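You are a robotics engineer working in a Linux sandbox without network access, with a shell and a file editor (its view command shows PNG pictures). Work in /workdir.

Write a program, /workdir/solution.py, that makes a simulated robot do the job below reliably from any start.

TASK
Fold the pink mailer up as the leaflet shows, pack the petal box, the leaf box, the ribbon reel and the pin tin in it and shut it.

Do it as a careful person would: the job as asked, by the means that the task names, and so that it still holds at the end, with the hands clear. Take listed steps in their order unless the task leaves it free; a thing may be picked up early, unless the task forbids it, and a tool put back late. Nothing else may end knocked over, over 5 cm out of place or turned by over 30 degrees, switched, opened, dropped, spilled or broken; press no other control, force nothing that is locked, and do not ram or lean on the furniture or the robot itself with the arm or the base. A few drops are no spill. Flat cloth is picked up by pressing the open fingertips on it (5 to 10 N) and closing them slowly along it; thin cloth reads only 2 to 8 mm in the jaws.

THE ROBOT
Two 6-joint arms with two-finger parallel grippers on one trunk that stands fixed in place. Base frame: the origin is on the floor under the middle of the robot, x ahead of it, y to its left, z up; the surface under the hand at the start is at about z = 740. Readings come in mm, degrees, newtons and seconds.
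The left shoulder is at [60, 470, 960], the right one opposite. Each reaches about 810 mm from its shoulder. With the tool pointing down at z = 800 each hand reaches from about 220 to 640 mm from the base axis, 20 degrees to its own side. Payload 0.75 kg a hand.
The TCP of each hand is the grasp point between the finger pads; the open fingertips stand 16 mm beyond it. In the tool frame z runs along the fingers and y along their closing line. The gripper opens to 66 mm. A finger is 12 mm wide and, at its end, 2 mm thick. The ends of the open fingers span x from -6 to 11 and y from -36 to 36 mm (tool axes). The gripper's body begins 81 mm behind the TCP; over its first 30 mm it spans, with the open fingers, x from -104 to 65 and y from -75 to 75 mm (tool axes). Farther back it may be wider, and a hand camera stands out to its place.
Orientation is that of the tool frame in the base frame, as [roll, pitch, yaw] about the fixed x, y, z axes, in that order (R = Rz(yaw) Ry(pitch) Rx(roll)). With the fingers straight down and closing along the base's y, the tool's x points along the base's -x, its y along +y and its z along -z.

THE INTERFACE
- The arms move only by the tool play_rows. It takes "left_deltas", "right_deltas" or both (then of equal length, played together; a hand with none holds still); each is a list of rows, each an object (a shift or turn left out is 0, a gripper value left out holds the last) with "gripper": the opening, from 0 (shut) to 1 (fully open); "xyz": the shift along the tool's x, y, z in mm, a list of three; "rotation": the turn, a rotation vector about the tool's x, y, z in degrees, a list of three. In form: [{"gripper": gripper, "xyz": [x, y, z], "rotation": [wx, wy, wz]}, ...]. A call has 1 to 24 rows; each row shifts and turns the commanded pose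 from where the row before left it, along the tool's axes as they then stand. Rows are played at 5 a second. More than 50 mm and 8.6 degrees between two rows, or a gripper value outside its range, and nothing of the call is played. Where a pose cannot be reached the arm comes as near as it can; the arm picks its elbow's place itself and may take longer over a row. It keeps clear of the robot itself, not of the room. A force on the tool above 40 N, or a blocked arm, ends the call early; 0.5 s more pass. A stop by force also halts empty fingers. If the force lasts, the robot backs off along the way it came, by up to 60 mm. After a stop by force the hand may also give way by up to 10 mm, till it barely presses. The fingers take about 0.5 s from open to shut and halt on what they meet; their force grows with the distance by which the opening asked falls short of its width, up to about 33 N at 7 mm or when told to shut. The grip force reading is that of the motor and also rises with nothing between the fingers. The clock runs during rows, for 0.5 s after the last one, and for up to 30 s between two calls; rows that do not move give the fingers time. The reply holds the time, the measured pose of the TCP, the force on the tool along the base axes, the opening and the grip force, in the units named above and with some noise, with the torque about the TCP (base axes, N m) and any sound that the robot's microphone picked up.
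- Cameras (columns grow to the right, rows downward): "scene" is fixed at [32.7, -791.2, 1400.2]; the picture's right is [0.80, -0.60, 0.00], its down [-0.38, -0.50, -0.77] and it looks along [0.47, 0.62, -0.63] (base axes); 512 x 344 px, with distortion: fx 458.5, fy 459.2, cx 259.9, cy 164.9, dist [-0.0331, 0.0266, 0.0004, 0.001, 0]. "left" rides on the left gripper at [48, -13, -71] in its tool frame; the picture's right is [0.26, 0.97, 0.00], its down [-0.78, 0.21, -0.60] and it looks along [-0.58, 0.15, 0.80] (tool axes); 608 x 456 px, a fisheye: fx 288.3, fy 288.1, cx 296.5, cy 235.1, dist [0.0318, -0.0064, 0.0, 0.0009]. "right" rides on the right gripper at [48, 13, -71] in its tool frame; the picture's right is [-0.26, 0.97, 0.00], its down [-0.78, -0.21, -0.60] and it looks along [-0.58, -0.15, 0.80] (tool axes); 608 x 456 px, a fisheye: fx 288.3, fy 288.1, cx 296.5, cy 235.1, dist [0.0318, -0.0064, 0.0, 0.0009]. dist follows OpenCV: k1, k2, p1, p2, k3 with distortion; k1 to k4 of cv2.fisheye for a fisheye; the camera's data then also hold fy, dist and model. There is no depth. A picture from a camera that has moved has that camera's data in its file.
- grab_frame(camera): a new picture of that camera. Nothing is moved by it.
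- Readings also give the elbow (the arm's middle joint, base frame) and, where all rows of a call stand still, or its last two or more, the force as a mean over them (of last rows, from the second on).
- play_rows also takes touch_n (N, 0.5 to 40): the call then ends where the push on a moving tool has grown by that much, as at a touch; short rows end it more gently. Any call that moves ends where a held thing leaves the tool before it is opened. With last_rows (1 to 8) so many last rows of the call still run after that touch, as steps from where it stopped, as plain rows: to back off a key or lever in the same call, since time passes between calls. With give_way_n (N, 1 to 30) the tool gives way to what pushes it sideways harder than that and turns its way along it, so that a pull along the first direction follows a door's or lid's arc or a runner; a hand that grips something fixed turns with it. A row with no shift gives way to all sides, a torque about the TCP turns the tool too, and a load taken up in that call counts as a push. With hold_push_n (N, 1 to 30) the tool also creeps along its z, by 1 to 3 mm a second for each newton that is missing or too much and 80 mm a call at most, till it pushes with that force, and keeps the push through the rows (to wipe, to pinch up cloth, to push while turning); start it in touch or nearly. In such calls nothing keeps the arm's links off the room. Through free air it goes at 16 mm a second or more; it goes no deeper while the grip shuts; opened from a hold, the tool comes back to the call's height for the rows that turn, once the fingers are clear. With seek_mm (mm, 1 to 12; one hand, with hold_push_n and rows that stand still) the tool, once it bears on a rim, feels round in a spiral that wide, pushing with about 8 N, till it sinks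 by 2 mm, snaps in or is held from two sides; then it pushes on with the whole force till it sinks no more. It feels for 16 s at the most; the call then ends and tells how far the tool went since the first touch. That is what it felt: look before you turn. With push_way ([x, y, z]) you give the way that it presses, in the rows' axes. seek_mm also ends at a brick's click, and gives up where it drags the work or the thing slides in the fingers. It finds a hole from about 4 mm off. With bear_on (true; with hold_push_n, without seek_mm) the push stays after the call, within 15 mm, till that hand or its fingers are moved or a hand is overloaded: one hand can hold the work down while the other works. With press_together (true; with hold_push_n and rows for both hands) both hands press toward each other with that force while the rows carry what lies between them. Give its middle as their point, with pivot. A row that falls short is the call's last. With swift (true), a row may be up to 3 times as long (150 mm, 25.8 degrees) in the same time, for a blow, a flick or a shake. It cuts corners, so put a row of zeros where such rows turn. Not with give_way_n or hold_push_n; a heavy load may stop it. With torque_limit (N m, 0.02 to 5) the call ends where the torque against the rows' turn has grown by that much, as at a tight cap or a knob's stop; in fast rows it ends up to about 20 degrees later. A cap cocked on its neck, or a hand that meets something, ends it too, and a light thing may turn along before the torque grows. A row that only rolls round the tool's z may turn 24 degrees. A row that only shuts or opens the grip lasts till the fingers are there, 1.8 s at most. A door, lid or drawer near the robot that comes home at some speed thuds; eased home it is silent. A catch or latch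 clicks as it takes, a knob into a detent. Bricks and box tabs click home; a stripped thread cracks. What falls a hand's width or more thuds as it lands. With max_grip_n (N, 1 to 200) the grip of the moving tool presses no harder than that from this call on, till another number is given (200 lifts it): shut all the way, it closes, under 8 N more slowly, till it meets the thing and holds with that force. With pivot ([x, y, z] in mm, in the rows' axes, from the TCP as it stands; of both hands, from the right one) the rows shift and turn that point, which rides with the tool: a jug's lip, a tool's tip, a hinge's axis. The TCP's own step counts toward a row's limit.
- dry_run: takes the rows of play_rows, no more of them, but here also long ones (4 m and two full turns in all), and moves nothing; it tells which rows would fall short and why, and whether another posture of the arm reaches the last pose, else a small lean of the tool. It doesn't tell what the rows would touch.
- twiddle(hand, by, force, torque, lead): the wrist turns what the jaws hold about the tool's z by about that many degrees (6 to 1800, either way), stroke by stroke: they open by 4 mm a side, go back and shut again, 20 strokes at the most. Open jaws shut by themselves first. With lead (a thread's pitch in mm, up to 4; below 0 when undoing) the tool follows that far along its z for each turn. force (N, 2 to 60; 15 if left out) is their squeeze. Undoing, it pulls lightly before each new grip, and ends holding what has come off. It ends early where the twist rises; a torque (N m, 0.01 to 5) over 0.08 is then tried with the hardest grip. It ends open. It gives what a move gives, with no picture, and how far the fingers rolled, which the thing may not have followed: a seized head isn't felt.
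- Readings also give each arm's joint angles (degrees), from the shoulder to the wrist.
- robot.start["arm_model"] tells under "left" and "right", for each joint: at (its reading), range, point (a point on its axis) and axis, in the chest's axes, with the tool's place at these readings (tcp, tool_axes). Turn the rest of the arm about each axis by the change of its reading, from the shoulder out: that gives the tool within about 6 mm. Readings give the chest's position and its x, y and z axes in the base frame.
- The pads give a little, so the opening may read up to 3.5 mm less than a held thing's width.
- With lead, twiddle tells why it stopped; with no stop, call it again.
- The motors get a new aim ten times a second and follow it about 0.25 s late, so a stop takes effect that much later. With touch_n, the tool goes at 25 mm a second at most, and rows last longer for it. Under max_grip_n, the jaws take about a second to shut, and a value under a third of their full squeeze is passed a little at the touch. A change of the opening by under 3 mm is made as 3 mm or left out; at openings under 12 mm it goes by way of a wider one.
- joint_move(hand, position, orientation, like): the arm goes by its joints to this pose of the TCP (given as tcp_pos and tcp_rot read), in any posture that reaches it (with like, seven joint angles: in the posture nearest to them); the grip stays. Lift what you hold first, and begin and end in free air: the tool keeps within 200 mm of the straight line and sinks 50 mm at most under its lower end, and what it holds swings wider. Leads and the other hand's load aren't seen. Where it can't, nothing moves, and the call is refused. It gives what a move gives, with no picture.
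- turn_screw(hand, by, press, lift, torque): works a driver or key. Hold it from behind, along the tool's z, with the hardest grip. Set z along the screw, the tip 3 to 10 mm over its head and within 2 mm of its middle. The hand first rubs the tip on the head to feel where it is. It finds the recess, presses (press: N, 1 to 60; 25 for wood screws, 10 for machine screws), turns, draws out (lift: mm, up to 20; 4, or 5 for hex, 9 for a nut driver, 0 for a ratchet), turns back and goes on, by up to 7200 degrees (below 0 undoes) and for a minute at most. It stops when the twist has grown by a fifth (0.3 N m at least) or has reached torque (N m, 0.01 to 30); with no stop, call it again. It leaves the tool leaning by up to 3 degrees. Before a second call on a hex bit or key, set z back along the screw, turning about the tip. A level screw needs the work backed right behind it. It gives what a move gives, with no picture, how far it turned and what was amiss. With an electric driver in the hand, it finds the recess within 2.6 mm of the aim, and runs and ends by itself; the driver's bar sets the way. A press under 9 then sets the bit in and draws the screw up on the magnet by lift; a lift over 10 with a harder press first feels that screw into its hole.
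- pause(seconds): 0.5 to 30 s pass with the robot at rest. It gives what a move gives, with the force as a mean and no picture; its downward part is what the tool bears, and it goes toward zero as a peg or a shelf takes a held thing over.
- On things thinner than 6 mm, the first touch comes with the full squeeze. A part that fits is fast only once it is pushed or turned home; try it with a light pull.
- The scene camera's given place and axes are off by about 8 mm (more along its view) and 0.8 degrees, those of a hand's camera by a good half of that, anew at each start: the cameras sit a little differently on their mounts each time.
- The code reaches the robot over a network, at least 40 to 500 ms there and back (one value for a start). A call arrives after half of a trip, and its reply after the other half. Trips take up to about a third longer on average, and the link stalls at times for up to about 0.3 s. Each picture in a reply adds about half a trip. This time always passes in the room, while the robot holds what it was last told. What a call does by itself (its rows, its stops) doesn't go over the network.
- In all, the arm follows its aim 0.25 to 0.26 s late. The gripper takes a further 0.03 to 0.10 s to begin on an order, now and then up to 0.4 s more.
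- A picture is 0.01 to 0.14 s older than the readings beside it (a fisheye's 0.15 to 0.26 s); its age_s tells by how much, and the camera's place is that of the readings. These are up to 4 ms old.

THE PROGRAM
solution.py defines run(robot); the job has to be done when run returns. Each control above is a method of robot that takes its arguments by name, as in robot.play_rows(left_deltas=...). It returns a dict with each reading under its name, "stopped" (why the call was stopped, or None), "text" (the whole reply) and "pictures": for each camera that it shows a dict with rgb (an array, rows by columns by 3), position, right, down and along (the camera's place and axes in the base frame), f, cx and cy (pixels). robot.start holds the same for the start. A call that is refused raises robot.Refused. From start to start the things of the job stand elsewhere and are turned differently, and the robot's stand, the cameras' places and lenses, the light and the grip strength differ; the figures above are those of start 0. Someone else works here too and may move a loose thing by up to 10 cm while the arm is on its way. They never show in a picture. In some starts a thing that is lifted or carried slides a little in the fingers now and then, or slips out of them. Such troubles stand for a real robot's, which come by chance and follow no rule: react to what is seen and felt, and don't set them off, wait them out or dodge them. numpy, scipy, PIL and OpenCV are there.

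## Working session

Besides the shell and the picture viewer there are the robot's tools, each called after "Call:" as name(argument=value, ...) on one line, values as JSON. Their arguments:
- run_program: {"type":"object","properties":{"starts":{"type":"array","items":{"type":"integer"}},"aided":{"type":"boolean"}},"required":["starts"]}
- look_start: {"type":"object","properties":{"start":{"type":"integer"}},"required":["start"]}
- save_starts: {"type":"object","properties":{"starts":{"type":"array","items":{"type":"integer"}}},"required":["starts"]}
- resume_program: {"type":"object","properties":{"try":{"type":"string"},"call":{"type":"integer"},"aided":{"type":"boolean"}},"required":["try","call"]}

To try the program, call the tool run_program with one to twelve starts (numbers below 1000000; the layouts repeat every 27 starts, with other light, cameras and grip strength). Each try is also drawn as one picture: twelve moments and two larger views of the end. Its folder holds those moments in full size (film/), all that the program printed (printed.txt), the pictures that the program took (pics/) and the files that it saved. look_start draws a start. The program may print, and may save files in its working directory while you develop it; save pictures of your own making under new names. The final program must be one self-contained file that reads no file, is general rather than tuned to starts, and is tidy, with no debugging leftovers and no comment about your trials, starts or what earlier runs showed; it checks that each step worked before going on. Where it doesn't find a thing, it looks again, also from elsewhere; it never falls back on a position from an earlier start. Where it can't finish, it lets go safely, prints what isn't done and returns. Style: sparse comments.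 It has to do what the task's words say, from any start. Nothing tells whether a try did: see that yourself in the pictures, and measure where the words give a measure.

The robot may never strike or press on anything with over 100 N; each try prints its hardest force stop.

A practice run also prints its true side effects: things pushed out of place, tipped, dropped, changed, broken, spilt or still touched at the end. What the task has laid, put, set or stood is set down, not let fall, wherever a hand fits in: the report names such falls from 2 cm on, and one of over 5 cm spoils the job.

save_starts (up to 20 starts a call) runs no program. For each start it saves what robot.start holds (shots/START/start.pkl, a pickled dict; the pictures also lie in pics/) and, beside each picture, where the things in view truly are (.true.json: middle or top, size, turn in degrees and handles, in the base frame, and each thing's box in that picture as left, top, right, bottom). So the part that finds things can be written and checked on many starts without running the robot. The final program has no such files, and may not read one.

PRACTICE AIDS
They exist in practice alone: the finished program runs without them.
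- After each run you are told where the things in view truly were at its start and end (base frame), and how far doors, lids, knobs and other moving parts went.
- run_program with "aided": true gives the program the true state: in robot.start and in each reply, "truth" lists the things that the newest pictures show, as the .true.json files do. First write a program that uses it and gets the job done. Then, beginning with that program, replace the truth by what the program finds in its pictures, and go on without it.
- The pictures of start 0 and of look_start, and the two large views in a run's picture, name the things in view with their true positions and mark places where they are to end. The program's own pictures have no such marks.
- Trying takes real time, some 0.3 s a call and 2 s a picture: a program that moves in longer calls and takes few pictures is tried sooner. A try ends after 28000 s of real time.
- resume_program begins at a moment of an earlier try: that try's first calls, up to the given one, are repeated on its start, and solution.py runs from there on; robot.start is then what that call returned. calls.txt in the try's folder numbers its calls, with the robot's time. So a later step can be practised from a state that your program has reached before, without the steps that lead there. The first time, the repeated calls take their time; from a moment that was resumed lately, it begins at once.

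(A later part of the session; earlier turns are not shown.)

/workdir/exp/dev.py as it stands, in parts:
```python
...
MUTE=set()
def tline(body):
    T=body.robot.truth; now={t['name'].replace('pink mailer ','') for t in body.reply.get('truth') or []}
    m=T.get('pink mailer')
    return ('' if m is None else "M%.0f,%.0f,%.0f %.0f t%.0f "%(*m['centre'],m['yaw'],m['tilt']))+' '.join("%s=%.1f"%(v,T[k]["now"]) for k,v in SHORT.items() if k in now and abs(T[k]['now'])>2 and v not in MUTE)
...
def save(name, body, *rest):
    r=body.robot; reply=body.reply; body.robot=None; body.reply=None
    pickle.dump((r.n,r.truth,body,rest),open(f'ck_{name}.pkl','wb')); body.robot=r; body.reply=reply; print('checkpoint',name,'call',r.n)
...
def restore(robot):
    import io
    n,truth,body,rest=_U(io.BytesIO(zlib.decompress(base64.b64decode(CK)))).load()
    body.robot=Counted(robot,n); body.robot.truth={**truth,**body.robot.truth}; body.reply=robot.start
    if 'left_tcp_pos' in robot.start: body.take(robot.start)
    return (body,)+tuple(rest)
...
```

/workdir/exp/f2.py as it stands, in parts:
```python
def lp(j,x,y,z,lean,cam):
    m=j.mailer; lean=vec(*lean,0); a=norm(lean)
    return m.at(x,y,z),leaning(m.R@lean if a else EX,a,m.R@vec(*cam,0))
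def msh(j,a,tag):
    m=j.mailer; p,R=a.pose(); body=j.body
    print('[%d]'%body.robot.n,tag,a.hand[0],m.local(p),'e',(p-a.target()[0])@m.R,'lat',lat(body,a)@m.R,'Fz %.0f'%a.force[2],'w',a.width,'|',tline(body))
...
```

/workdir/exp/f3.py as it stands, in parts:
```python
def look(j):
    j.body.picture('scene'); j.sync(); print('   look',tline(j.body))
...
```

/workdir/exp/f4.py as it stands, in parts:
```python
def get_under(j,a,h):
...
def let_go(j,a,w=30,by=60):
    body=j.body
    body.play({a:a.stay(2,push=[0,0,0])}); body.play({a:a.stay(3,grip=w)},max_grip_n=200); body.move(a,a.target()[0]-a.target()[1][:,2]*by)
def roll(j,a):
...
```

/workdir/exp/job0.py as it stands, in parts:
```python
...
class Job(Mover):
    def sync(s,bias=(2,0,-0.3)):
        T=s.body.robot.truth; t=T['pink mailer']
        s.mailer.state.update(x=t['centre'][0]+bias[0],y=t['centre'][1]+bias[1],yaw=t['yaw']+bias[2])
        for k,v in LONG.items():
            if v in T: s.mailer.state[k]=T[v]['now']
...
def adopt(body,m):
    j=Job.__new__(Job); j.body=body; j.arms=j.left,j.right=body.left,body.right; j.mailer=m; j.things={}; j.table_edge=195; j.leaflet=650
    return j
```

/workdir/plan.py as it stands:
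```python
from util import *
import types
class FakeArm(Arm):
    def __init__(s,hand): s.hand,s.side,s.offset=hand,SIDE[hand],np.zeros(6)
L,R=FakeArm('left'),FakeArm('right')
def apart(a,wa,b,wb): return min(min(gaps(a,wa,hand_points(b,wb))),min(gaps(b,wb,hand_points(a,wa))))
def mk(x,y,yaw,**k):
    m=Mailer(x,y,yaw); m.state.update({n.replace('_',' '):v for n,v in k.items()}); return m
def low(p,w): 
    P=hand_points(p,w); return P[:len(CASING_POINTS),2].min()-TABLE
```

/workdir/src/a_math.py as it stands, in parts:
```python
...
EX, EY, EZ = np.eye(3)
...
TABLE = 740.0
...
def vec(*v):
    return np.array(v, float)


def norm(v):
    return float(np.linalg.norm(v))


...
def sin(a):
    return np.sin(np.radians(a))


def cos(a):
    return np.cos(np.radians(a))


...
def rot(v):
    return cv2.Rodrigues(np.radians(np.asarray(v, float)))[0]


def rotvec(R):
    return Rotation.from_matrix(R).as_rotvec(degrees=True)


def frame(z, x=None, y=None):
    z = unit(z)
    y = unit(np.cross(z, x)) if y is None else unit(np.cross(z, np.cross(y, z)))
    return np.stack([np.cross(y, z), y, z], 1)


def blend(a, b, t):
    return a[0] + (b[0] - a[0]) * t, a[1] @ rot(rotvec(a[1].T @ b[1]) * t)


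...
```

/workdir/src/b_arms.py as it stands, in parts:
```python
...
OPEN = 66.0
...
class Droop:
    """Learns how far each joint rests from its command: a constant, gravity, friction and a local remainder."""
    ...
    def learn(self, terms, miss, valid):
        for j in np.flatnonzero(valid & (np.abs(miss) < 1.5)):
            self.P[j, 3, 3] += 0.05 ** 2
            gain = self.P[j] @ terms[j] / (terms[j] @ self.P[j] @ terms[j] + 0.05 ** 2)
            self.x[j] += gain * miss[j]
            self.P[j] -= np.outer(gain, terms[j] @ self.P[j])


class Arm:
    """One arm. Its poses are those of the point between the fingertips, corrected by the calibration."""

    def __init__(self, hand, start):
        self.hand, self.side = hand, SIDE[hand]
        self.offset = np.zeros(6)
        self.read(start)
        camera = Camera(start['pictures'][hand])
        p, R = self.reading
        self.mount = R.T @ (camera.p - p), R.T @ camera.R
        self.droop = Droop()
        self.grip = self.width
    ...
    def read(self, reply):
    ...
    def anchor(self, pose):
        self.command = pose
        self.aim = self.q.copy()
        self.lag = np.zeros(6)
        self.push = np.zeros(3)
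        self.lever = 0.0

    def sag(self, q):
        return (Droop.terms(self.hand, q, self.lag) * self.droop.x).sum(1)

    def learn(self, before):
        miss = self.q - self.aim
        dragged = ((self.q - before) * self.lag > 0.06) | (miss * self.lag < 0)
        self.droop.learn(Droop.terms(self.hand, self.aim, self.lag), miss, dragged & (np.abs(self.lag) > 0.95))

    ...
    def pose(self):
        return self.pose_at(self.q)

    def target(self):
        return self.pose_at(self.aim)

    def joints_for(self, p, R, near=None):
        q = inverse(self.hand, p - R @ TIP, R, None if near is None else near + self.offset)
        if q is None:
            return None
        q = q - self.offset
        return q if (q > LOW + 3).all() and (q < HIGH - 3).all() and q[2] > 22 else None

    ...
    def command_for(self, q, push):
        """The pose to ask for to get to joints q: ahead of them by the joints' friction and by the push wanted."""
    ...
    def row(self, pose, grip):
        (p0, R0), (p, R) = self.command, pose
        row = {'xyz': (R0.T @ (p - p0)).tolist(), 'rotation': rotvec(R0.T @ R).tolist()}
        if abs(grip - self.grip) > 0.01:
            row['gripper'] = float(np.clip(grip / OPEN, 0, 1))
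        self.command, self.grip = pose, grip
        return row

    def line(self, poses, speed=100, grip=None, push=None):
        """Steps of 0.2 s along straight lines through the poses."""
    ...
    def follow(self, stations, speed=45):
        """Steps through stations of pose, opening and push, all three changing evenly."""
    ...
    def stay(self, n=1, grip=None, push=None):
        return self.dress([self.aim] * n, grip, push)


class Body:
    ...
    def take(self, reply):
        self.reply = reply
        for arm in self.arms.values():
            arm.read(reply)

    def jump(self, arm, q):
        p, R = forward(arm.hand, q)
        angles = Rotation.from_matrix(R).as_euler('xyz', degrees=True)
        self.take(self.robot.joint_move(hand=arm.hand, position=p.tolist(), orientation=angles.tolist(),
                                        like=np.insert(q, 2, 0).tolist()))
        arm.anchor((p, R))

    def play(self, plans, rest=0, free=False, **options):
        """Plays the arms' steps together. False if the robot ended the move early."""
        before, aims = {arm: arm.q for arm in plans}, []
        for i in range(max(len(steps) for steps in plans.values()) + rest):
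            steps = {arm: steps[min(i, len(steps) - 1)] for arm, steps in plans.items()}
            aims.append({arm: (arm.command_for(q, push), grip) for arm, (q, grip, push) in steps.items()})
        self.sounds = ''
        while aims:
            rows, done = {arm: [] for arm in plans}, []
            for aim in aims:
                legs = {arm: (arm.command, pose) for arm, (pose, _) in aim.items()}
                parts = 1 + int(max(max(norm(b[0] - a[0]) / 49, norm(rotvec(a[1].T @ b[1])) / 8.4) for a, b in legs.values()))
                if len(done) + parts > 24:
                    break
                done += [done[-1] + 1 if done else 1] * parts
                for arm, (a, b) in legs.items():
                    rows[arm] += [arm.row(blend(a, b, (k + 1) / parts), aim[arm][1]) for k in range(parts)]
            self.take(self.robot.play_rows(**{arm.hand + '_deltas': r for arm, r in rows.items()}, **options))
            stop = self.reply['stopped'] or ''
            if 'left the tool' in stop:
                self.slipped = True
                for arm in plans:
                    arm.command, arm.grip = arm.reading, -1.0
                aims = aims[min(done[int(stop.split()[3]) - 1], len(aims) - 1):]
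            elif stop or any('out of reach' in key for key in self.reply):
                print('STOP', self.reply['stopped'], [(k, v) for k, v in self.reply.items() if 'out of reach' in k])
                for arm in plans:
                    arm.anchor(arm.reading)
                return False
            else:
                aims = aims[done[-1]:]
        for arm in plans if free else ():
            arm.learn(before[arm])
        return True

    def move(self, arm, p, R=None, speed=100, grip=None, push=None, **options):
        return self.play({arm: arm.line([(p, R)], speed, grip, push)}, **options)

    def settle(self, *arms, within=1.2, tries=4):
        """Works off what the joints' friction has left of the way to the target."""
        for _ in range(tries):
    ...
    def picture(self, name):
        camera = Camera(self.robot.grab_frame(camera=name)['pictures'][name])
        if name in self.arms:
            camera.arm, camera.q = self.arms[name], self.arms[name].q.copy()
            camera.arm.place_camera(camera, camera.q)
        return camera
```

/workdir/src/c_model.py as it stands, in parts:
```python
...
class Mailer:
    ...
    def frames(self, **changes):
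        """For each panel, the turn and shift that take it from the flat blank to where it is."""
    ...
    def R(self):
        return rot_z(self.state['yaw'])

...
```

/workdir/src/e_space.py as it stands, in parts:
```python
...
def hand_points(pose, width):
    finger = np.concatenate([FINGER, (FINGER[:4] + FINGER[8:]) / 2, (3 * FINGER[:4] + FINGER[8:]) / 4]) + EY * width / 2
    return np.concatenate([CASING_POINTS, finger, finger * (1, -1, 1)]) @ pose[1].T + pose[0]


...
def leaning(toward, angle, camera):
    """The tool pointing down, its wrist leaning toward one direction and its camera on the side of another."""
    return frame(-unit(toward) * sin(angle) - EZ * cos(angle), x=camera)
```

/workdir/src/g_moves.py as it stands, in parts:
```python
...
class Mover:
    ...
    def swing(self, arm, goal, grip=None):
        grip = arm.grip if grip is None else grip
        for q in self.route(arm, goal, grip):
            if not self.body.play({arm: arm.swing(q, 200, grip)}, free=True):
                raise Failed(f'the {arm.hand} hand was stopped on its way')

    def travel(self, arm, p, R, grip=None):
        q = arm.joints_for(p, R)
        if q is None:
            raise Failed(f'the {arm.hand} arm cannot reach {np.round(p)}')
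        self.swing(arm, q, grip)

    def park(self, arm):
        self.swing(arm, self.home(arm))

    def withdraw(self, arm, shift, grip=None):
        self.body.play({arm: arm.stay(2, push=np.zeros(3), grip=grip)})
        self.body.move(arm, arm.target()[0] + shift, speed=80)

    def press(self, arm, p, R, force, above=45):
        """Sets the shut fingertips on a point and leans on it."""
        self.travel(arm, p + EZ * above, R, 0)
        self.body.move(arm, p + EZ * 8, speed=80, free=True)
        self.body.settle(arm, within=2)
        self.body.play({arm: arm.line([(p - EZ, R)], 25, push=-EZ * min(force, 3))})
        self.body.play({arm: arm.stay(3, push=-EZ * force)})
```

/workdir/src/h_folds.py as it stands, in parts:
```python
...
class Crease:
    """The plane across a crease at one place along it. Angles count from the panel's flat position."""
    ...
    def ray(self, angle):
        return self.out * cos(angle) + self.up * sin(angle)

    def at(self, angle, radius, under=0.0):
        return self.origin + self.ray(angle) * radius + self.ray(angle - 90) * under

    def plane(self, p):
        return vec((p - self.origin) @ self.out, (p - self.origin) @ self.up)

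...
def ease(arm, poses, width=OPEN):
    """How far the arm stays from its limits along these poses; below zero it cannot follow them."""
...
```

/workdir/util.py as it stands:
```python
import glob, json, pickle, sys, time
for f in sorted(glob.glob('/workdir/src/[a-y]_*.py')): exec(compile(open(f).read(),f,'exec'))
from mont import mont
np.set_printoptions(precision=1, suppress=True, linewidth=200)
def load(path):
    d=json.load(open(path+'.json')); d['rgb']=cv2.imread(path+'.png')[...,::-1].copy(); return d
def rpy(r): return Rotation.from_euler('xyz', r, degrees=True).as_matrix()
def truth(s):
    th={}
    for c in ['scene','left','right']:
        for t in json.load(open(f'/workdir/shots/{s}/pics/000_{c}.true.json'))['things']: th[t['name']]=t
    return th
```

```bash
cd /workdir && python3 - <<'EOF'
s=open('src/b_arms.py').read()
old=s[s.index("    def play(self, plans"):s.index("    def move(self, arm")]
new='''    def play(self, plans, rest=0, free=False, **options):
        """Plays the arms' steps together. False if the robot ended the move early."""
        before, aims = {arm: arm.q for arm in plans}, []
        for i in range(max(len(steps) for steps in plans.values()) + rest):
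            steps = {arm: steps[min(i, len(steps) - 1)] for arm, steps in plans.items()}
            aims.append({arm: (arm.command_for(q, push), grip) for arm, (q, grip, push) in steps.items()})
        while aims:
            rows, done = {arm: [] for arm in aims[0]}, []
            for aim in aims:
                legs = {arm: (arm.command, pose) for arm, (pose, _) in aim.items()}
                parts = 1 + int(max(max(norm(b[0] - a[0]) / 49, norm(rotvec(a[1].T @ b[1])) / 8.4) for a, b in legs.values()))
                if len(done) + parts > 24:
                    break
                done += [done[-1] + 1 if done else 1] * parts
                for arm, (a, b) in legs.items():
                    rows[arm] += [arm.row(blend(a, b, (k + 1) / parts), aim[arm][1]) for k in range(parts)]
            self.take(self.robot.play_rows(**{arm.hand + '_deltas': r for arm, r in rows.items()}, **options))
            stop = self.reply['stopped'] or ''
            if 'left the tool' in stop:
                # A stop sets both arms' commands to where they are, which is known only roughly.
                idle = {arm: (arm.command, arm.grip) for arm in self.arms.values() if arm not in rows}
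                aims = [{**aim, **idle} for aim in aims[min(done[int(stop.split()[3]) - 1], len(aims) - 1):]]
                for arm in self.arms.values():
                    arm.command, arm.adrift = arm.reading, True
                for arm in rows:
                    arm.grip = -1.0
            elif stop or any('out of reach' in key for key in self.reply):
                print('STOP', self.reply['stopped'], [(k, v) for k, v in self.reply.items() if 'out of reach' in k])
                for arm in self.arms.values() if stop else plans:
                    arm.anchor(arm.reading)
                    arm.adrift = True
                return False
            else:
                aims = aims[done[-1]:]
        for arm in plans if free else ():
            if not arm.adrift:
                arm.learn(before[arm])
        return True

'''
s=s.replace(old,new)
s=s.replace('''        arm.anchor((p, R))

    def play''','''        arm.anchor((p, R))
        arm.adrift = False

    def play''')
s=s.replace('''    """One arm. Its poses are those of the point between the fingertips, corrected by the calibration."""
''','''    """One arm. Its poses are those of the point between the fingertips, corrected by the calibration."""
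    adrift = False
''')
open('src/b_arms.py','w').write(s)
s=open('src/g_moves.py').read()
s=s.replace('''        grip = arm.grip if grip is None else grip
        for q''','''        grip = arm.grip if grip is None else grip
        if arm.adrift:
            self.body.jump(arm, arm.q - arm.sag(arm.q))
        for q''')
open('src/g_moves.py','w').write(s)
EOF
cat > exp/e26.py <<'EOF'
def run(robot):
    body,m=restore(robot); L,R=body.left,body.right; j=adopt(body,m); j.sync(); MUTE.update(('L','T','Rfe','Rbe','Rw','Ro','Rt','Ri'))
    L.adrift=R.adrift=True; L.droop=Droop()
    get_under(j,L,R); j.sync(); MUTE.update(('Lfe','Lbe')); roll(j,L)
    let_go(j,L); j.press(L,m.at(-85,0,56),leaning(-m.R[:,0],10,-m.R[:,1]),17); msh(j,L,'top pressed'); j.withdraw(L,EZ*40)
    j.park(L); let_go(j,R); j.park(R); MUTE.clear(); look(j); save('p10',body,m)
EOF
python3 build.py exp/lib.py exp/job0.py exp/f1.py exp/f2.py exp/f3.py exp/f4.py exp/e26.py runs/040_start17/ck_p9.pkl
```

```text
(no output)
```

Call:
resume_program(try="040_start17", call=308, aided=true)

```text
start 17: the program ran to its end; ended at 751 s after 35 calls; force stops 0; side effects: none; picture: runs/041_start17/film.png
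truly, at the start (base frame, mm): pink mailer middle [313.0, 48.0, 741.0], turned -88.0 degrees; petal box middle [377.0, 341.0, 749.0], turned -130.0 degrees; pink mailer inside top [317.0, 48.0, 743.0], turned -88.0 degrees; leaf box middle [284.0, -254.0, 748.0], turned -111.0 degrees; ribbon reel middle [543.0, 245.0, 749.0], turned -92.0 degrees; pin tin middle [466.0, -199.0, 748.0], turned -123.0 degrees; pink mailer left inner wall middle [307.0, 222.0, 741.0], turned to 0.0 degrees (shut 90.0, open 0.0); pink mailer left wall top middle [308.0, 193.0, 741.0], turned to 0.0 degrees (shut 90.0, open 0.0); pink mailer left outer wall middle [309.0, 163.0, 741.0], turned to -0.0 degrees (shut 90.0, open 0.0); pink mailer left back ear middle [389.0, 160.0, 741.0], turned to 0.0 degrees (shut 90.0, open 0.0); pink mailer right wall top middle [318.0, -96.0, 741.0], turned to 0.0 degrees (shut 90.0, open 0.0); pink mailer right inner wall middle [319.0, -126.0, 741.0], turned to 0.0 degrees (shut 90.0, open 0.0); pink mailer right front ear middle [237.0, -63.0, 741.0], turned to -0.0 degrees (shut 90.0, open 0.0); pink mailer right outer wall middle [317.0, -67.0, 741.0], turned to -0.0 degrees (shut 90.0, open 0.0); pink mailer left front ear middle [230.0, 154.0, 741.0], turned to -0.0 degrees (shut 90.0, open 0.0); pink mailer left lid wing middle [471.0, 150.0, 741.0], turned to 0.0 degrees (shut 90.0, open 0.0)
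truly, at the end (base frame, mm): pink mailer middle [380.0, 7.0, 741.0], turned -89.0 degrees; petal box middle [377.0, 341.0, 749.0], turned -130.0 degrees; pink mailer inside top [384.0, 7.0, 743.0], turned -89.0 degrees; leaf box middle [330.0, -400.0, 748.0], turned -111.0 degrees; ribbon reel middle [543.0, 245.0, 749.0], turned -92.0 degrees; pin tin middle [480.0, -401.0, 748.0], turned -123.0 degrees; pink mailer left wall top middle [379.0, 92.0, 795.0], turned to 79.7 degrees (shut 90.0, open 0.0); pink mailer right wall top middle [381.0, -78.0, 795.0], turned to 87.2 degrees (shut 90.0, open 0.0); pink mailer left lid wing middle [478.0, 104.0, 826.0], turned to 1.2 degrees (shut 90.0, open 0.0); pink mailer left front ear middle [348.0, 92.0, 767.0], turned to 89.9 degrees (shut 90.0, open 0.0); pink mailer left outer wall middle [379.0, 95.0, 768.0], turned to 89.6 degrees (shut 90.0, open 0.0); pink mailer left inner wall middle [379.0, 88.0, 770.0], turned to 99.4 degrees (shut 90.0, open 0.0); pink mailer right front ear middle [350.0, -79.0, 767.0], turned to 89.5 degrees (shut 90.0, open 0.0); pink mailer right lid wing middle [480.0, -88.0, 826.0], turned to 1.2 degrees (shut 90.0, open 0.0); pink mailer right outer wall middle [381.0, -82.0, 768.0], turned to 89.5 degrees (shut 90.0, open 0.0); pink mailer left back ear middle [410.0, 92.0, 767.0], turned to 89.8 degrees (shut 90.0, open 0.0)
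truly, parts that move: pink mailer left inner wall turns from 90 (shut) to 0 (open) degrees: 0 at the start, 0 to 108.9 on the way, 99.4 at the end; pink mailer left wall top turns from 90 (shut) to 0 (open) degrees: 0 at the start, 0 to 98.6 on the way, 79.7 at the end; pink mailer left outer wall turns from 90 (shut) to 0 (open) degrees: -0 at the start, -0 to 90.8 on the way, 89.6 at the end; pink mailer left back ear turns from 90 (shut) to 0 (open) degrees: 0 at the start, -26 to 172 on the way, 89.8 at the end; pink mailer right wall top turns from 90 (shut) to 0 (open) degrees: 0 at the start, 0 to 88.6 on the way, 87.2 at the end; pink mailer right inner wall turns from 90 (shut) to 0 (open) degrees: 0 at the start, 0 to 99.4 on the way, 92.1 at the end; pink mailer right front ear turns from 90 (shut) to 0 (open) degrees: -0 at the start, -0 to 90 on the way, 89.5 at the end; pink mailer right outer wall turns from 90 (shut) to 0 (open) degrees: -0 at the start, -0 to 90.5 on the way, 89.5 at the end
[317] set r [84.   2.2 27.3] e [-1.3  1.7  3.9] lat [ 4.8 -0.7 -0. ] Fz 10 w 8.4 | M379,8,744 -90 t2 F=90.1 B=88.0 Lo=15.7 Lt=8.7 Li=7.7
[319] up in [-9.9 88.3] out [ 4.6 74.9] th 86.5 r 75 psi 47 ax -1 Fz 3 lat [ 2.3 -3.9] 19.7 0.0 M379,8,743 -90 t1 Lo=90.8 Lt=10.3 Li=8.0
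[320] 90 in [-48.   41.3] out [ 0.3 40.9] th 89.6 r 41 psi 90 ax -3 Fz 4 lat [ 6.6 -4.1] 48.3 0.7 M379,8,741 -90 t0 B=88.2 Lo=90.8 Lt=93.1 Li=15.5
[321] 26 in [-26.1  24. ] out [ 1.2 23.7] th 87.2 r 24 psi 89 ax 1 Fz 2 lat [-4.   2.8] 27.3 0.1 M379,7,741 -90 t0 B=88.4 Lo=90.5 Lt=98.6 Li=52.2
   [322] {'stopped in row 4 (left hand)': 'the held thing left the tool; the commanded pose is now the measured one'}
[323] 11 in [-9.8 25. ] out [ 0.8 25. ] th 88.1 r 25 psi 90 ax 1 Fz -2 lat [-0.7 -0.4] 10.6 0.1 M379,8,741 -90 t0 B=88.4 Lo=89.7 Lt=70.0 Li=107.9
[324] shut in [-8.3 25.2] out [-0.  25.1] th 90.0 r 25 psi 90 ax 2 Fz -0 lat [-1.8  2.8] 8.3 33.1 M379,8,742 -90 t0 B=87.4 Lo=89.9 Lt=72.3 Li=107.8
   [325] {'heard': 'click, click'}
[325] 106 in [-11.7  29.9] out [-0.8 32.4] th 91.5 r 32 psi 103 ax 10 Fz 8 lat [-0.7 -6.6] 11.1 32.8 M385,6,745 -91 t2 B=87.5 Lo=90.5 Lt=80.5 Li=100.0
[326] back in [-10.   23.5] out [-1.7 23.4] th 94.2 r 23 psi 89 ax 3 Fz -2 lat [-6.2  6.5] 8.3 32.8 M381,6,741 -89 t0 B=88.3 Lo=89.6 Lt=79.7 Li=100.7
[334] top pressed l [-86.4   0.2  57. ] e [-1.4  0.2  2. ] lat [ 4.3 -1.2  0.6] Fz 22 w 0.0 | M381,7,741 -89 t0 Lo=89.6 Lt=79.7 Li=99.4
   look M380,7,741 -89 t0 Lfe=89.9 Lbe=89.8 Lo=89.6 Lt=79.7 Li=99.4 Rfe=89.5 Ro=89.5 Rt=87.2
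checkpoint p10 call 343
```

```bash
cd /workdir && cat > exp/f5.py <<'EOF'
def lid_grip(m,a,angle,x,s,tilt,back=0):
    side=-a.side; Rl,pl=m.frames(lid=angle)['lid']
    z=-(Rl[:,0]*side*cos(tilt)+Rl[:,1]*sin(tilt))
    return Rl@vec(side*x,107.3+s,0)+pl-z*back,frame(z,x=-Rl[:,1])
def take_lid(j,a,goal=8):
    body,m=j.body,j.mailer; l0=m.state['lid']; G=lambda t,back=0:lid_grip(m,a,t,52,38,25,back)
    j.travel(a,*G(l0,85),grip=50); body.move(a,*G(l0,70),free=True); body.settle(a); body.move(a,*G(l0),speed=50)
    body.play({a:a.stay(4,grip=0)}); msh(j,a,'pinch')
    body.play({a:a.line([G(t) for t in np.linspace(l0,goal,6)[1:]],30,push=-6*EZ)},rest=2); msh(j,a,'raised')
def fork_poses(c,tilt,r,cam):
    z=-(c.out*cos(tilt)+c.axis*sin(tilt)); R=frame(z,x=cam)
    def P(t,back=0):
        p=c.at(t,r,2.5); w=max(0,(p-c.origin)@c.up+4)
        return (p-c.up*w/2-z*back,R),w
    return P
def fork(j,a,name,along,tilt,r,cam,hold,top=165):
    body,m=j.body,j.mailer; c=Crease(m,name,along); P=fork_poses(c,tilt,r,cam); t0=m.state[name]-30
    j.travel(a,*P(t0,45)[0],grip=0); body.move(a,*P(t0,20)[0],free=True); body.settle(a,within=2); body.move(a,*P(t0)[0],speed=40)
    last=t0
    for t in (45,90,130,top):
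        body.play({a:a.follow([(*P(k),c.ray(k+90)*np.interp(k,(0,90,130,165),(1,3.5,3,0))) for k in np.linspace(last,t,5)[1:]],40)},rest=2); last=t
        p=a.pose()[0]+c.up*a.width/2; print('   ',t,c.plane(p),a.width,tline(body))
    body.play({a:a.stay(4,grip=0)}); msh(j,a,'squeezed')
    for _ in range(hold): body.take(body.robot.pause(seconds=30))
    return c
EOF
cat > t1.py <<'EOF'
from plan import *
exec(open('exp/f5.py').read())
for X in (315,380):
  m=mk(X,5,-90,front=90,back=88,lid=-51)
  for a in (L,R):
    for t in (-60,-51,-20,8,50):
        p=lid_grip(m,a,t,52,38,25); P=hand_points(p,50)
        print(X,a.hand,t,a.joints_for(*p),'low',P[:,2].min()-TABLE,'far',P[:,0].max()-X,ease(a,[p,lid_grip(m,a,t,52,38,25,85)]))
  m.state['lid']=8; Rl=m.frames()['lid'][0]; h=lid_grip(m,L,8,52,38,25)
  for cam in (1,-1):
    P=fork_poses(Crease(m,'flap',10),35,36,Rl[:,0]*cam); ps=[P(t) for t in (-30,45,90,130,165)]
    print('flap',cam,ease(R,[p for p,w in ps]),[round(apart(p,w,h,2)) for p,w in ps],R.joints_for(*ps[0][0]))
    P=fork_poses(Crease(m,'right wing',107.3+62),-18,32,Rl[:,1]*cam); ps=[P(t) for t in (-30,45,90,130,165)]
    print('wing',cam,ease(R,[p for p,w in ps]),[round(apart(p,w,h,2)) for p,w in ps],R.joints_for(*ps[0][0]),ps[0][0][1][:,2])
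    P=fork_poses(Crease(m,'left wing',107.3+62),18,32,Rl[:,1]*cam); ps=[P(t) for t in (-30,45,90,130,165)]
    print('lwing',cam,ease(L,[p for p,w in ps]),L.joints_for(*ps[0][0]),ps[0][0][1][:,2])
EOF
python3 t1.py
```

```text
315 left -60 [ 27.1  55.6  82.7  85.8  78.4 -73.1] low 12.863297432824652 far 264.5722055386053 6.370751179314695
315 left -51 [ 27.7  51.8  86.8  85.5  74.2 -81.4] low 26.210643376736357 far 248.9406586385021 10.212957836906412
315 left -20 [  31.2   39.6  102.3   91.5   59.  -113.9] low 62.301284388837075 far 177.1737159586612 22.363984047738896
315 left 8 [  36.3   32.6  115.7  110.7   48.8 -153.8] low 71.21595263298173 far 125.38413700430374 13.21845656773047
315 left 50 [ 45.8  35.2 128.5 151.7  59.1 137.2] low 33.94512294801257 far 67.08614096894286 7.708670081765092
315 right -60 [ 28.1  56.2  81.2  86.4  77.7 -72.2] low 12.863297432824652 far 264.57220553860543 5.753450176761135
315 right -51 [ 28.8  52.4  85.4  86.   73.6 -80.4] low 26.210643376736357 far 248.9406586385021 9.600717891904125
315 right -20 [  32.4   40.3  100.9   91.9   58.3 -113. ] low 62.301284388837075 far 177.1737159586612 21.749989144995666
315 right 8 [  37.6   33.2  114.3  111.3   47.9 -153.1] low 71.21595263298173 far 125.38413700430374 13.932808762777995
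315 right 50 [ 47.1  35.7 127.  152.8  57.9 137.4] low 33.94512294801257 far 67.08614096894286 7.708670081765092
flap 1 17.531226761457276 [50, 50, 50, 50, 50] [ 49.   23.4  86.7  27.5  42.3 -58.9]
wing 1 28.311084378234554 [50, 50, 50, 50, 50] [ 27.6  32.1 118.6 107.3  60.2  23.1] [ 0.   1.  -0.3]
lwing 1 28.89016769572804 [ 26.1  31.7 119.6 106.3  61.   22.7] [ 0.  -1.  -0.3]
flap -1 16.905663433166524 [50, 50, 50, 50, 50] [ 48.5  23.   88.2  28.4  41.6 119.8]
wing -1 6.980915758963533 [50, 50, 50, 50, 50] [  27.9   31.1  118.6  107.1   59.7 -155.9] [ 0.   1.  -0.3]
lwing -1 6.538675188000525 [  26.5   30.6  119.7  106.1   60.6 -156.3] [ 0.  -1.  -0.3]
380 left -60 [ 23.9  65.   61.1  81.6  82.  -61.1] low 12.863297432824652 far 264.5722055386053 -2.9857995153978294
380 left -51 [ 24.4  60.6  66.7  80.5  78.  -70.1] low 26.210643376736357 far 248.9406586385021 1.4007456894827044
380 left -20 [  27.2   46.9   86.2   83.5   62.1 -103.9] low 62.301284388837075 far 177.1737159586612 15.123265734259718
380 left 8 [  31.1   38.5  102.2   99.4   49.8 -143.1] low 71.21595263298173 far 125.38413700430374 23.50206840369765
380 left 50 [ 38.2  38.6 117.8 140.4  54.3 144.7] low 33.94512294801257 far 67.08614096894286 22.327056559882124
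380 right -60 [ 24.9  65.8  59.2  82.   81.4 -59.9] low 12.863297432824652 far 264.57220553860543 -3.821617530139406
380 right -51 [ 25.4  61.4  64.9  80.9  77.4 -69. ] low 26.210643376736357 far 248.9406586385021 0.6250297305149815
380 right -20 [  28.3   47.5   84.7   83.8   61.4 -102.9] low 62.301284388837075 far 177.1737159586612 14.457110406038979
380 right 8 [  32.3   39.1  100.8   99.8   48.9 -142.2] low 71.21595263298173 far 125.38413700430374 22.872948144311877
380 right 50 [ 39.5  39.1 116.3 141.4  53.3 144.9] low 33.94512294801257 far 67.08614096894286 22.072781094158444
flap 1 25.177756031808478 [50, 50, 50, 50, 50] [ 43.4  32.1  72.2  27.9  50.  -61.7]
wing 1 22.551202132270546 [50, 50, 50, 50, 50] [ 23.4  38.3 104.2  99.   60.5  33. ] [ 0.   1.  -0.3]
lwing 1 23.146085863667224 [ 22.1  37.8 105.2  98.2  61.4  32.4] [ 0.  -1.  -0.3]
flap -1 24.53739887618704 [50, 50, 50, 50, 50] [ 42.9  31.6  73.8  28.5  49.2 117. ]
wing -1 16.505577335286887 [50, 50, 50, 50, 50] [  23.7   37.4  104.2   98.7   60.2 -146.1] [ 0.   1.  -0.3]
lwing -1 16.023720107502612 [  22.4   36.9  105.3   98.    61.1 -146.6] [ 0.  -1.  -0.3]
```

```bash
cd /workdir && cat > exp/e27.py <<'EOF'
def run(robot):
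    body,m=restore(robot); L,R=body.left,body.right; j=adopt(body,m); j.sync(); MUTE.update(('Rfe','Rbe','Ro','Rt','Ri','Lfe','Lbe','Lo','Lt','Li','F'))
    T=body.robot.truth; w=T['right lid wing']['centre']; print(m.state['lid'],m.state['back'],m.state['flap'],w, m.frames()['right wing'][0]@vec(99.2,157.6,0)+m.frames()['right wing'][1])
    take_lid(j,L); body.picture('scene'); j.sync(); print(tline(body)); save('q1',body,m)
    Rl=m.frames()['lid'][0]
    fork(j,R,'flap',10,35,36,Rl[:,0],1); body.play({R:R.stay(4,grip=OPEN)}); body.move(R,R.target()[0]+Rl[:,1]*45+Rl[:,0]*20); msh(j,R,'off'); j.sync()
    fork(j,R,'right wing',107.3+62,-18,32,Rl[:,1],0); body.play({R:R.stay(3,push=-6*EZ)}); j.sync(); save('q2',body,m)
    let_go(j,L,40,90); body.picture('scene'); j.sync(); Rl=m.frames()['lid'][0]
    fork(j,L,'left wing',107.3+62,18,32,Rl[:,1],0); let_go(j,L,66,70); msh(j,L,'off'); j.park(L); look(j); save('q3',body,m)
EOF
python3 build.py exp/lib.py exp/job0.py exp/f1.py exp/f2.py exp/f3.py exp/f4.py exp/f5.py exp/e27.py runs/041_start17/ck_p10.pkl; python3 -c "
from util import *
import pickle,io
class U(pickle.Unpickler):
    def find_class(s,mod,name): return globals()[name] if mod=='devmod' else super().find_class(mod,name)
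n,t,b,(m,)=U(open('runs/041_start17/ck_p10.pkl','rb')).load(); print(m.state); print(t['lid'],t['right lid wing'],t['tuck flap'])"
```

```text
{'front': 90.1, 'back': 89.2, 'lid': -53.8, 'flap': 6.3, 'right front ear': 89.5, 'left front ear': 89.9, 'right back ear': 89.5, 'left back ear': 89.8, 'right wing': 1.2, 'left wing': 1.2, 'right outer': 89.5, 'left outer': 89.6, 'right top': 87.2, 'left top': 79.7, 'right inner': 92.1, 'left inner': 99.4, 'x': 382.0, 'y': 7.0, 'yaw': -89.3}
{'name': 'pink mailer lid', 'centre': [478.0, 8.0, 825.0], 'moves': 'turns', 'axis': [0.01, -1.0, 0.0], 'pivot': [435.0, 8.0, 794.0], 'now': -53.8, 'shut_open': [90.0, 0.0]} {'name': 'pink mailer right lid wing', 'centre': [480.0, -88.0, 826.0], 'handles': [[489.0, -105.0, 833.0]], 'moves': 'turns', 'axis': [-0.81, -0.01, -0.58], 'pivot': [478.0, -69.0, 824.0], 'now': 1.2, 'shut_open': [90.0, 0.0]} {'name': 'pink mailer tuck flap', 'centre': [538.0, 9.0, 871.0], 'handles': [[550.0, 9.0, 881.0]], 'moves': 'turns', 'axis': [0.01, -1.0, 0.0], 'pivot': [521.0, 9.0, 856.0], 'now': 6.3, 'shut_open': [90.0, 0.0]}
```

Call:
resume_program(try="041_start17", call=343, aided=true)

```text
start 17: the program ran to its end; ended at 882 s after 48 calls; force stops 0; side effects: kit box lid is still touched; kit box right dust is still touched; picture: runs/042_start17/film.png
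truly, at the start (base frame, mm): pink mailer middle [313.0, 48.0, 741.0], turned -88.0 degrees; petal box middle [377.0, 341.0, 749.0], turned -130.0 degrees; pink mailer inside top [317.0, 48.0, 743.0], turned -88.0 degrees; leaf box middle [284.0, -254.0, 748.0], turned -111.0 degrees; ribbon reel middle [543.0, 245.0, 749.0], turned -92.0 degrees; pin tin middle [466.0, -199.0, 748.0], turned -123.0 degrees; pink mailer left inner wall middle [307.0, 222.0, 741.0], turned to 0.0 degrees (shut 90.0, open 0.0); pink mailer left wall top middle [308.0, 193.0, 741.0], turned to 0.0 degrees (shut 90.0, open 0.0); pink mailer left outer wall middle [309.0, 163.0, 741.0], turned to -0.0 degrees (shut 90.0, open 0.0); pink mailer left back ear middle [389.0, 160.0, 741.0], turned to 0.0 degrees (shut 90.0, open 0.0); pink mailer right wall top middle [318.0, -96.0, 741.0], turned to 0.0 degrees (shut 90.0, open 0.0); pink mailer right inner wall middle [319.0, -126.0, 741.0], turned to 0.0 degrees (shut 90.0, open 0.0); pink mailer right front ear middle [237.0, -63.0, 741.0], turned to -0.0 degrees (shut 90.0, open 0.0); pink mailer right outer wall middle [317.0, -67.0, 741.0], turned to -0.0 degrees (shut 90.0, open 0.0); pink mailer left front ear middle [230.0, 154.0, 741.0], turned to -0.0 degrees (shut 90.0, open 0.0); pink mailer left lid wing middle [471.0, 150.0, 741.0], turned to 0.0 degrees (shut 90.0, open 0.0)
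truly, at the end (base frame, mm): pink mailer middle [381.0, 12.0, 741.0], turned -92.0 degrees; petal box middle [377.0, 341.0, 749.0], turned -130.0 degrees; pink mailer inside top [385.0, 12.0, 743.0], turned -92.0 degrees; leaf box middle [330.0, -400.0, 748.0], turned -111.0 degrees; ribbon reel middle [543.0, 245.0, 749.0], turned -92.0 degrees; pink mailer right lid wing middle [421.0, -48.0, 847.0], turned to 172.0 degrees (shut 90.0, open 0.0); pink mailer lid middle [426.0, 10.0, 847.0], turned to 8.0 degrees (shut 90.0, open 0.0); pink mailer right wall top middle [378.0, -73.0, 795.0], turned to 87.1 degrees (shut 90.0, open 0.0); pink mailer tuck flap middle [396.0, 11.0, 890.0], turned to 104.0 degrees (shut 90.0, open 0.0); pink mailer right back ear middle [408.0, -74.0, 766.0], turned to 89.5 degrees (shut 90.0, open 0.0); pink mailer right inner wall middle [378.0, -70.0, 769.0], turned to 92.1 degrees (shut 90.0, open 0.0); pink mailer right outer wall middle [378.0, -77.0, 768.0], turned to 89.5 degrees (shut 90.0, open 0.0); pink mailer back wall middle [435.0, 10.0, 768.0], turned to 91.3 degrees (shut 90.0, open 0.0); pink mailer front wall middle [326.0, 14.0, 768.0], turned to 90.1 degrees (shut 90.0, open 0.0); pink mailer left lid wing middle [410.0, 92.0, 845.0], turned to 76.6 degrees (shut 90.0, open 0.0); pink mailer left wall top middle [384.0, 97.0, 795.0], turned to 79.8 degrees (shut 90.0, open 0.0)
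truly, parts that move: pink mailer left inner wall turns from 90 (shut) to 0 (open) degrees: 0 at the start, 0 to 108.9 on the way, 99.3 at the end; pink mailer left wall top turns from 90 (shut) to 0 (open) degrees: 0 at the start, 0 to 98.6 on the way, 79.8 at the end; pink mailer left outer wall turns from 90 (shut) to 0 (open) degrees: -0 at the start, -0 to 90.8 on the way, 89.6 at the end; pink mailer left back ear turns from 90 (shut) to 0 (open) degrees: 0 at the start, 0 to 103.2 on the way, 89.8 at the end; pink mailer right wall top turns from 90 (shut) to 0 (open) degrees: 0 at the start, 0 to 88.6 on the way, 87.1 at the end; pink mailer right inner wall turns from 90 (shut) to 0 (open) degrees: 0 at the start, 0 to 93.7 on the way, 92.1 at the end; pink mailer right front ear turns from 90 (shut) to 0 (open) degrees: -0 at the start, -0 to 89.9 on the way, 89.5 at the end; pink mailer right outer wall turns from 90 (shut) to 0 (open) degrees: -0 at the start, -0 to 90.4 on the way, 89.5 at the end
-53.8 89.2 6.3 [480.0, -88.0, 826.0] [479.2 -91.  823.7]
[347] pinch l [-50.9  86.8  76.2] e [ 1.1  0.6 -0. ] lat [-2.2 -6.2  2.1] Fz 3 w 1.8 | M381,6,741 -89 t0 B=89.3 L=-54.1 T=6.3
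[349] raised l [-53.4  48.4  91.2] e [-1.4 -2.1 -0.6] lat [3.4 3.1 7.3] Fz 7 w 1.8 | M380,9,741 -90 t0 B=91.2 L=6.9 T=6.3
M380,9,741 -90 t0 B=91.2 L=6.9 T=6.3
checkpoint q1 call 350
    45 [33.3 20.2] 27.2 M380,9,741 -91 t0 B=91.3 L=10.4 T=25.7
    90 [ 4.5 33.3] 38.8 M379,8,741 -91 t0 B=91.3 L=11.0 T=88.4
    130 [-20.8  25.6] 33.3 M380,8,741 -90 t0 B=91.3 L=8.2 T=138.9
    165 [-32.6  13.7] 15.5 M381,8,741 -89 t0 B=91.3 L=7.5 T=161.3
[358] squeezed r [  9.4  39.4 125.7] e [-0.6 -0.1  1.4] lat [ 1.9 -5.9 -2.3] Fz 3 w 6.6 | M381,8,742 -90 t0 B=91.4 L=7.9 T=172.0
[361] off r [ 29.6  33.8 167.2] e [-0.4  0.7 -1.6] lat [-2.7  4.5  2.5] Fz -2 w 65.7 | M381,8,741 -89 t0 B=91.0 L=7.7 T=104.1
    45 [27.9 20.9] 24.1 M376,11,742 -93 t0 L=7.9 T=104.1 Rw=23.6
    90 [ 3.5 31.2] 35.7 M375,11,742 -93 t0 L=7.7 T=104.1 Rw=85.3
    130 [-18.4  20. ] 30.0 M379,9,742 -90 t0 L=7.4 T=104.1 Rw=142.4
    165 [-29.4  11.8] 14.8 M380,8,742 -89 t0 L=7.4 T=104.1 Rw=162.4
[372] squeezed r [ 47.6  40.4 112. ] e [ 0.6 -0.5 -2.9] lat [-0.7 -5.5  1.8] Fz 3 w 5.9 | M379,9,742 -90 t0 L=7.3 T=104.1 Rw=172.0
checkpoint q2 call 373
    45 [26.2 23.2] 24.6 M376,9,742 -89 t0 L=8.5 T=104.1 Lw=35.6 Rw=172.0
    90 [-2.3 35.1] 35.1 M376,9,742 -88 t0 L=8.5 T=104.1 Lw=97.6 Rw=172.0
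    130 [-19.   20.9] 29.5 M378,10,742 -90 t0 L=7.8 T=104.1 Lw=141.6 Rw=172.0
    165 [-29.6  13.3] 15.0 M380,11,742 -91 t0 L=7.9 T=104.0 Lw=158.9 Rw=172.0
[386] squeezed l [-47.6  40.8 113.2] e [-0.5  0.1 -1.7] lat [ 0.4 -5.8  1.4] Fz 3 w 5.9 | M379,11,742 -91 t0 L=7.7 T=104.0 Lw=172.0 Rw=172.0
[389] off l [-113.7   36.9  130.9] e [-0.1 -0.6 -5.4] lat [-0.6  4.8 -1.9] Fz -3 w 65.9 | M381,12,741 -92 t0 B=91.3 L=7.8 T=104.0 Lw=76.6 Rw=172.0
   look M381,12,741 -92 t0 B=91.3 L=8.0 T=104.0 Rw=172.0
checkpoint q3 call 391
```

```bash
cd /workdir && cat >> exp/f5.py <<'EOF'
def unfork(j,a,up,by=55):
    body=j.body; p,R=a.target()
    body.play({a:a.stay(2,push=np.zeros(3))})
    body.play({a:a.follow([((p+up*26,R),OPEN,np.zeros(3))],30)})
    body.move(a,a.target()[0]-R[:,2]*by,speed=50)
def push_lid(j,a,steps=(40,55,62,70,80,90),s=88):
    body,m=j.body,j.mailer; c=Crease(m,'lid',0); l0=m.state['lid']
    P=lambda t,u=0:(c.at(t,s,2.5+u),lp(j,0,0,0,(-25*a.side,np.interp(t,(10,70),(15,0))),(a.side,0))[1])
    p,R=P(l0,12); j.travel(a,p+EZ*50,R,0); body.move(a,p,free=True); body.settle(a,within=2); last=l0
    for t in steps:
        body.play({a:a.line([P(k) for k in np.linspace(last,t,3)[1:]],30,push=c.ray(t+90)*2)},rest=1); msh(j,a,t); last=t
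    body.play({a:a.stay(4,push=-12*EZ)}); msh(j,a,'press'); body.take(body.robot.pause(seconds=5))
    body.play({a:a.stay(3,push=np.zeros(3))})
    for z in (8,40): body.move(a,a.target()[0]+EZ*z,speed=30,rest=3); msh(j,a,'up')
EOF
cat > exp/e28.py <<'EOF'
def run(robot):
    body,m=restore(robot); L,R=body.left,body.right; j=adopt(body,m); j.sync(); MUTE.update(('Rfe','Rbe','Ro','Rt','Ri','Lfe','Lbe','Lo','Lt','Li'))
    let_go(j,L,40,90); body.picture('scene'); j.sync(); Rl=m.frames()['lid'][0]
    c=fork(j,L,'left wing',107.3+62,18,32,Rl[:,1],1); unfork(j,L,c.up); msh(j,L,'off'); j.park(L); j.sync()
    c=Crease(m,'lid',0); p0,R0=R.target(); l0=m.state['lid']
    G=lambda t:(c.origin+rot(c.axis*(t-l0))@(p0-c.origin),rot(c.axis*(t-l0))@R0)
    body.play({R:R.line([G(t) for t in (20,30,40,50)],30)},rest=3); msh(j,R,'50')
    body.play({R:R.line([G(t) for t in (40,25)],30)},rest=1); msh(j,R,'25')
    unfork(j,R,c.ray(115)); msh(j,R,'off'); j.park(R); look(j); save('q4',body,m)
    push_lid(j,R); j.park(R); look(j); save('q5',body,m)
EOF
python3 build.py exp/lib.py exp/job0.py exp/f1.py exp/f2.py exp/f3.py exp/f4.py exp/f5.py exp/e28.py runs/042_start17/ck_q2.pkl
```

```text
(no output)
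```

Call:
resume_program(try="042_start17", call=373, aided=true)

```text
start 17: the program ran to its end; ended at 980 s after 42 calls; force stops 0; side effects: none; picture: runs/043_start17/film.png
truly, at the start (base frame, mm): pink mailer middle [313.0, 48.0, 741.0], turned -88.0 degrees; petal box middle [377.0, 341.0, 749.0], turned -130.0 degrees; pink mailer inside top [317.0, 48.0, 743.0], turned -88.0 degrees; leaf box middle [284.0, -254.0, 748.0], turned -111.0 degrees; ribbon reel middle [543.0, 245.0, 749.0], turned -92.0 degrees; pin tin middle [466.0, -199.0, 748.0], turned -123.0 degrees; pink mailer left inner wall middle [307.0, 222.0, 741.0], turned to 0.0 degrees (shut 90.0, open 0.0); pink mailer left wall top middle [308.0, 193.0, 741.0], turned to 0.0 degrees (shut 90.0, open 0.0); pink mailer left outer wall middle [309.0, 163.0, 741.0], turned to -0.0 degrees (shut 90.0, open 0.0); pink mailer left back ear middle [389.0, 160.0, 741.0], turned to 0.0 degrees (shut 90.0, open 0.0); pink mailer right wall top middle [318.0, -96.0, 741.0], turned to 0.0 degrees (shut 90.0, open 0.0); pink mailer right inner wall middle [319.0, -126.0, 741.0], turned to 0.0 degrees (shut 90.0, open 0.0); pink mailer right front ear middle [237.0, -63.0, 741.0], turned to -0.0 degrees (shut 90.0, open 0.0); pink mailer right outer wall middle [317.0, -67.0, 741.0], turned to -0.0 degrees (shut 90.0, open 0.0); pink mailer left front ear middle [230.0, 154.0, 741.0], turned to -0.0 degrees (shut 90.0, open 0.0); pink mailer left lid wing middle [471.0, 150.0, 741.0], turned to 0.0 degrees (shut 90.0, open 0.0)
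truly, at the end (base frame, mm): pink mailer middle [257.0, 35.0, 741.0], turned -109.0 degrees; petal box middle [377.0, 341.0, 749.0], turned -130.0 degrees; pink mailer inside top [261.0, 34.0, 743.0], turned -109.0 degrees; leaf box middle [330.0, -400.0, 748.0], turned -111.0 degrees; ribbon reel middle [543.0, 245.0, 749.0], turned -92.0 degrees; pink mailer left lid wing middle [306.0, 95.0, 845.0], turned to 103.2 degrees (shut 90.0, open 0.0); pink mailer left wall top middle [285.0, 116.0, 795.0], turned to 79.8 degrees (shut 90.0, open 0.0); pink mailer left outer wall middle [286.0, 119.0, 768.0], turned to 89.6 degrees (shut 90.0, open 0.0); pink mailer left inner wall middle [284.0, 112.0, 770.0], turned to 99.3 degrees (shut 90.0, open 0.0); pink mailer tuck flap middle [271.0, 31.0, 890.0], turned to 103.5 degrees (shut 90.0, open 0.0); pink mailer right lid wing middle [258.0, -42.0, 845.0], turned to 103.2 degrees (shut 90.0, open 0.0); pink mailer lid middle [299.0, 21.0, 847.0], turned to 8.3 degrees (shut 90.0, open 0.0); pink mailer right wall top middle [229.0, -45.0, 795.0], turned to 87.1 degrees (shut 90.0, open 0.0); pink mailer right back ear middle [258.0, -55.0, 766.0], turned to 89.5 degrees (shut 90.0, open 0.0); pink mailer right outer wall middle [228.0, -48.0, 768.0], turned to 89.5 degrees (shut 90.0, open 0.0); pink mailer front wall middle [206.0, 53.0, 768.0], turned to 90.1 degrees (shut 90.0, open 0.0)
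truly, parts that move: pink mailer left inner wall turns from 90 (shut) to 0 (open) degrees: 0 at the start, 0 to 99.4 on the way, 99.3 at the end; pink mailer left wall top turns from 90 (shut) to 0 (open) degrees: 0 at the start, 0 to 79.8 on the way, 79.8 at the end; pink mailer left outer wall turns from 90 (shut) to 0 (open) degrees: -0 at the start, -0 to 89.6 on the way, 89.6 at the end; pink mailer left back ear turns from 90 (shut) to 0 (open) degrees: 0 at the start, 0 to 89.8 on the way, 89.7 at the end; pink mailer right wall top turns from 90 (shut) to 0 (open) degrees: 0 at the start, 0 to 87.2 on the way, 87.1 at the end; pink mailer right inner wall turns from 90 (shut) to 0 (open) degrees: 0 at the start, 0 to 92.1 on the way, 92.1 at the end; pink mailer right front ear turns from 90 (shut) to 0 (open) degrees: -0 at the start, -0 to -0 on the way, -0 at the end; pink mailer right outer wall turns from 90 (shut) to 0 (open) degrees: -0 at the start, -0 to 89.5 on the way, 89.5 at the end
    45 [25.5 22.7] 24.6 M377,9,742 -89 t0 L=8.6 T=104.1 Lw=37.6 Rw=172.0
    90 [-2.4 36.4] 35.1 M377,9,742 -89 t0 L=8.6 T=104.1 Lw=97.7 Rw=172.0
    130 [-19.4  21.4] 29.5 M379,10,742 -90 t0 L=8.0 T=104.1 Lw=140.3 Rw=172.0
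    165 [-29.3  12.5] 15.1 M381,11,742 -92 t0 L=8.0 T=104.0 Lw=158.8 Rw=172.0
[386] squeezed l [-48.   41.4 112.9] e [-1.   0.7 -2. ] lat [ 0.2 -3.1  0.7] Fz 2 w 6.4 | M380,11,742 -91 t0 L=8.1 T=104.0 Lw=172.0 Rw=172.0
[390] off l [-99.   11.4 124.4] e [ 0.3 -1.  -3.3] lat [-1.1  4.  -3.9] Fz -5 w 65.9 | M379,10,741 -91 t0 L=8.2 T=104.0 Lw=103.5 Rw=172.0
[393] 50 r [49.2  6.5 88.5] e [ 1.6  0.2 -5. ] lat [-2.4  2.   9.1] Fz 10 w 5.7 | M378,9,741 -91 t0 F=90.1 B=91.4 L=50.1 T=103.8 Lw=103.4 Rw=172.0
[394] 25 r [ 48.5  24.2 104.9] e [ 1.  -3.2 -4.9] lat [-1.4 -2.1  3.4] Fz 3 w 5.7 | M377,10,741 -91 t0 F=90.1 B=91.2 L=25.4 T=103.8 Lw=103.4 Rw=172.0
[397] off r [100.2   0.6 112.7] e [ 0.3  2.2 -1.6] lat [ 1.2  3.4 -3. ] Fz -4 w 65.9 | M370,17,741 -98 t0 F=90.1 B=91.0 L=8.3 T=103.7 Lw=103.3 Rw=103.4
   look M370,17,741 -98 t0 Lw=103.3 Rw=103.4
checkpoint q4 call 399
[402] 40 r [ -2.7 -11.2 117.5] e [-2.7 -8.9 -4.7] lat [-5.7  4.2  1.9] Fz -1 w 0.0 | M321,25,741 -102 t0 B=91.0 L=15.1 T=103.7 Lw=103.3 Rw=103.3
[403] 55 r [ -0.5 -24.2  99.5] e [-0.5 -6.2 -6. ] lat [-4.6  4.1  1.8] Fz -3 w 0.0 | M302,29,741 -105 t0 B=91.0 L=14.9 T=103.7 Lw=103.2 Rw=103.3
[404] 62 r [  1.1 -30.1  90.4] e [ 1.1 -6.4 -6. ] lat [-4.4  3.9  1.8] Fz -3 w 0.0 | M292,31,741 -107 t0 B=91.0 L=13.7 T=103.7 Lw=103.2 Rw=103.3
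[405] 70 r [ -0.9 -34.7  83.6] e [-0.9 -5.9 -1.6] lat [-3.9  1.6  1.8] Fz 3 w 0.0 | M284,33,741 -107 t0 B=90.9 L=14.5 T=103.7 Lw=103.2 Rw=103.3
[406] 80 r [ -3.7 -36.1  80.3] e [-3.7 -3.1  9.9] lat [ 1.3 -1.6 -0.7] Fz 17 w 0.0 | M285,34,746 -107 t5 B=90.7 L=26.4 T=103.7 Lw=103.2 Rw=103.3
[407] 90 r [ -1.6 -34.6  60. ] e [-1.6 -0.1  4.8] lat [-2.4  0.2  1.1] Fz 8 w 0.0 | M283,31,741 -100 t0 B=91.0 L=42.0 T=103.5 Lw=103.2 Rw=103.2
[408] press r [ -0.2 -35.3  56.9] e [-0.2 -0.9  1.8] lat [-6.5  0.5  2.9] Fz 16 w 0.0 | M281,31,741 -100 t0 B=91.4 L=42.5 T=103.5 Lw=103.2 Rw=103.2
[411] up r [ -1.3 -35.   63.6] e [-1.3 -0.6  0.4] lat [-1.4  2.1  0.7] Fz -3 w 0.0 | M271,32,742 -105 t0 B=91.4 L=33.7 T=103.5 Lw=103.2 Rw=103.2
[412] up r [  0.8 -37.5 100.7] e [ 0.8 -3.  -2.4] lat [ 0.5  0.5 -0.2] Fz -3 w 0.0 | M257,35,741 -109 t0 B=91.2 L=8.3 T=103.5 Lw=103.2 Rw=103.2
   look M257,35,741 -109 t0 L=8.3 T=103.5 Lw=103.2 Rw=103.2
checkpoint q5 call 415
```

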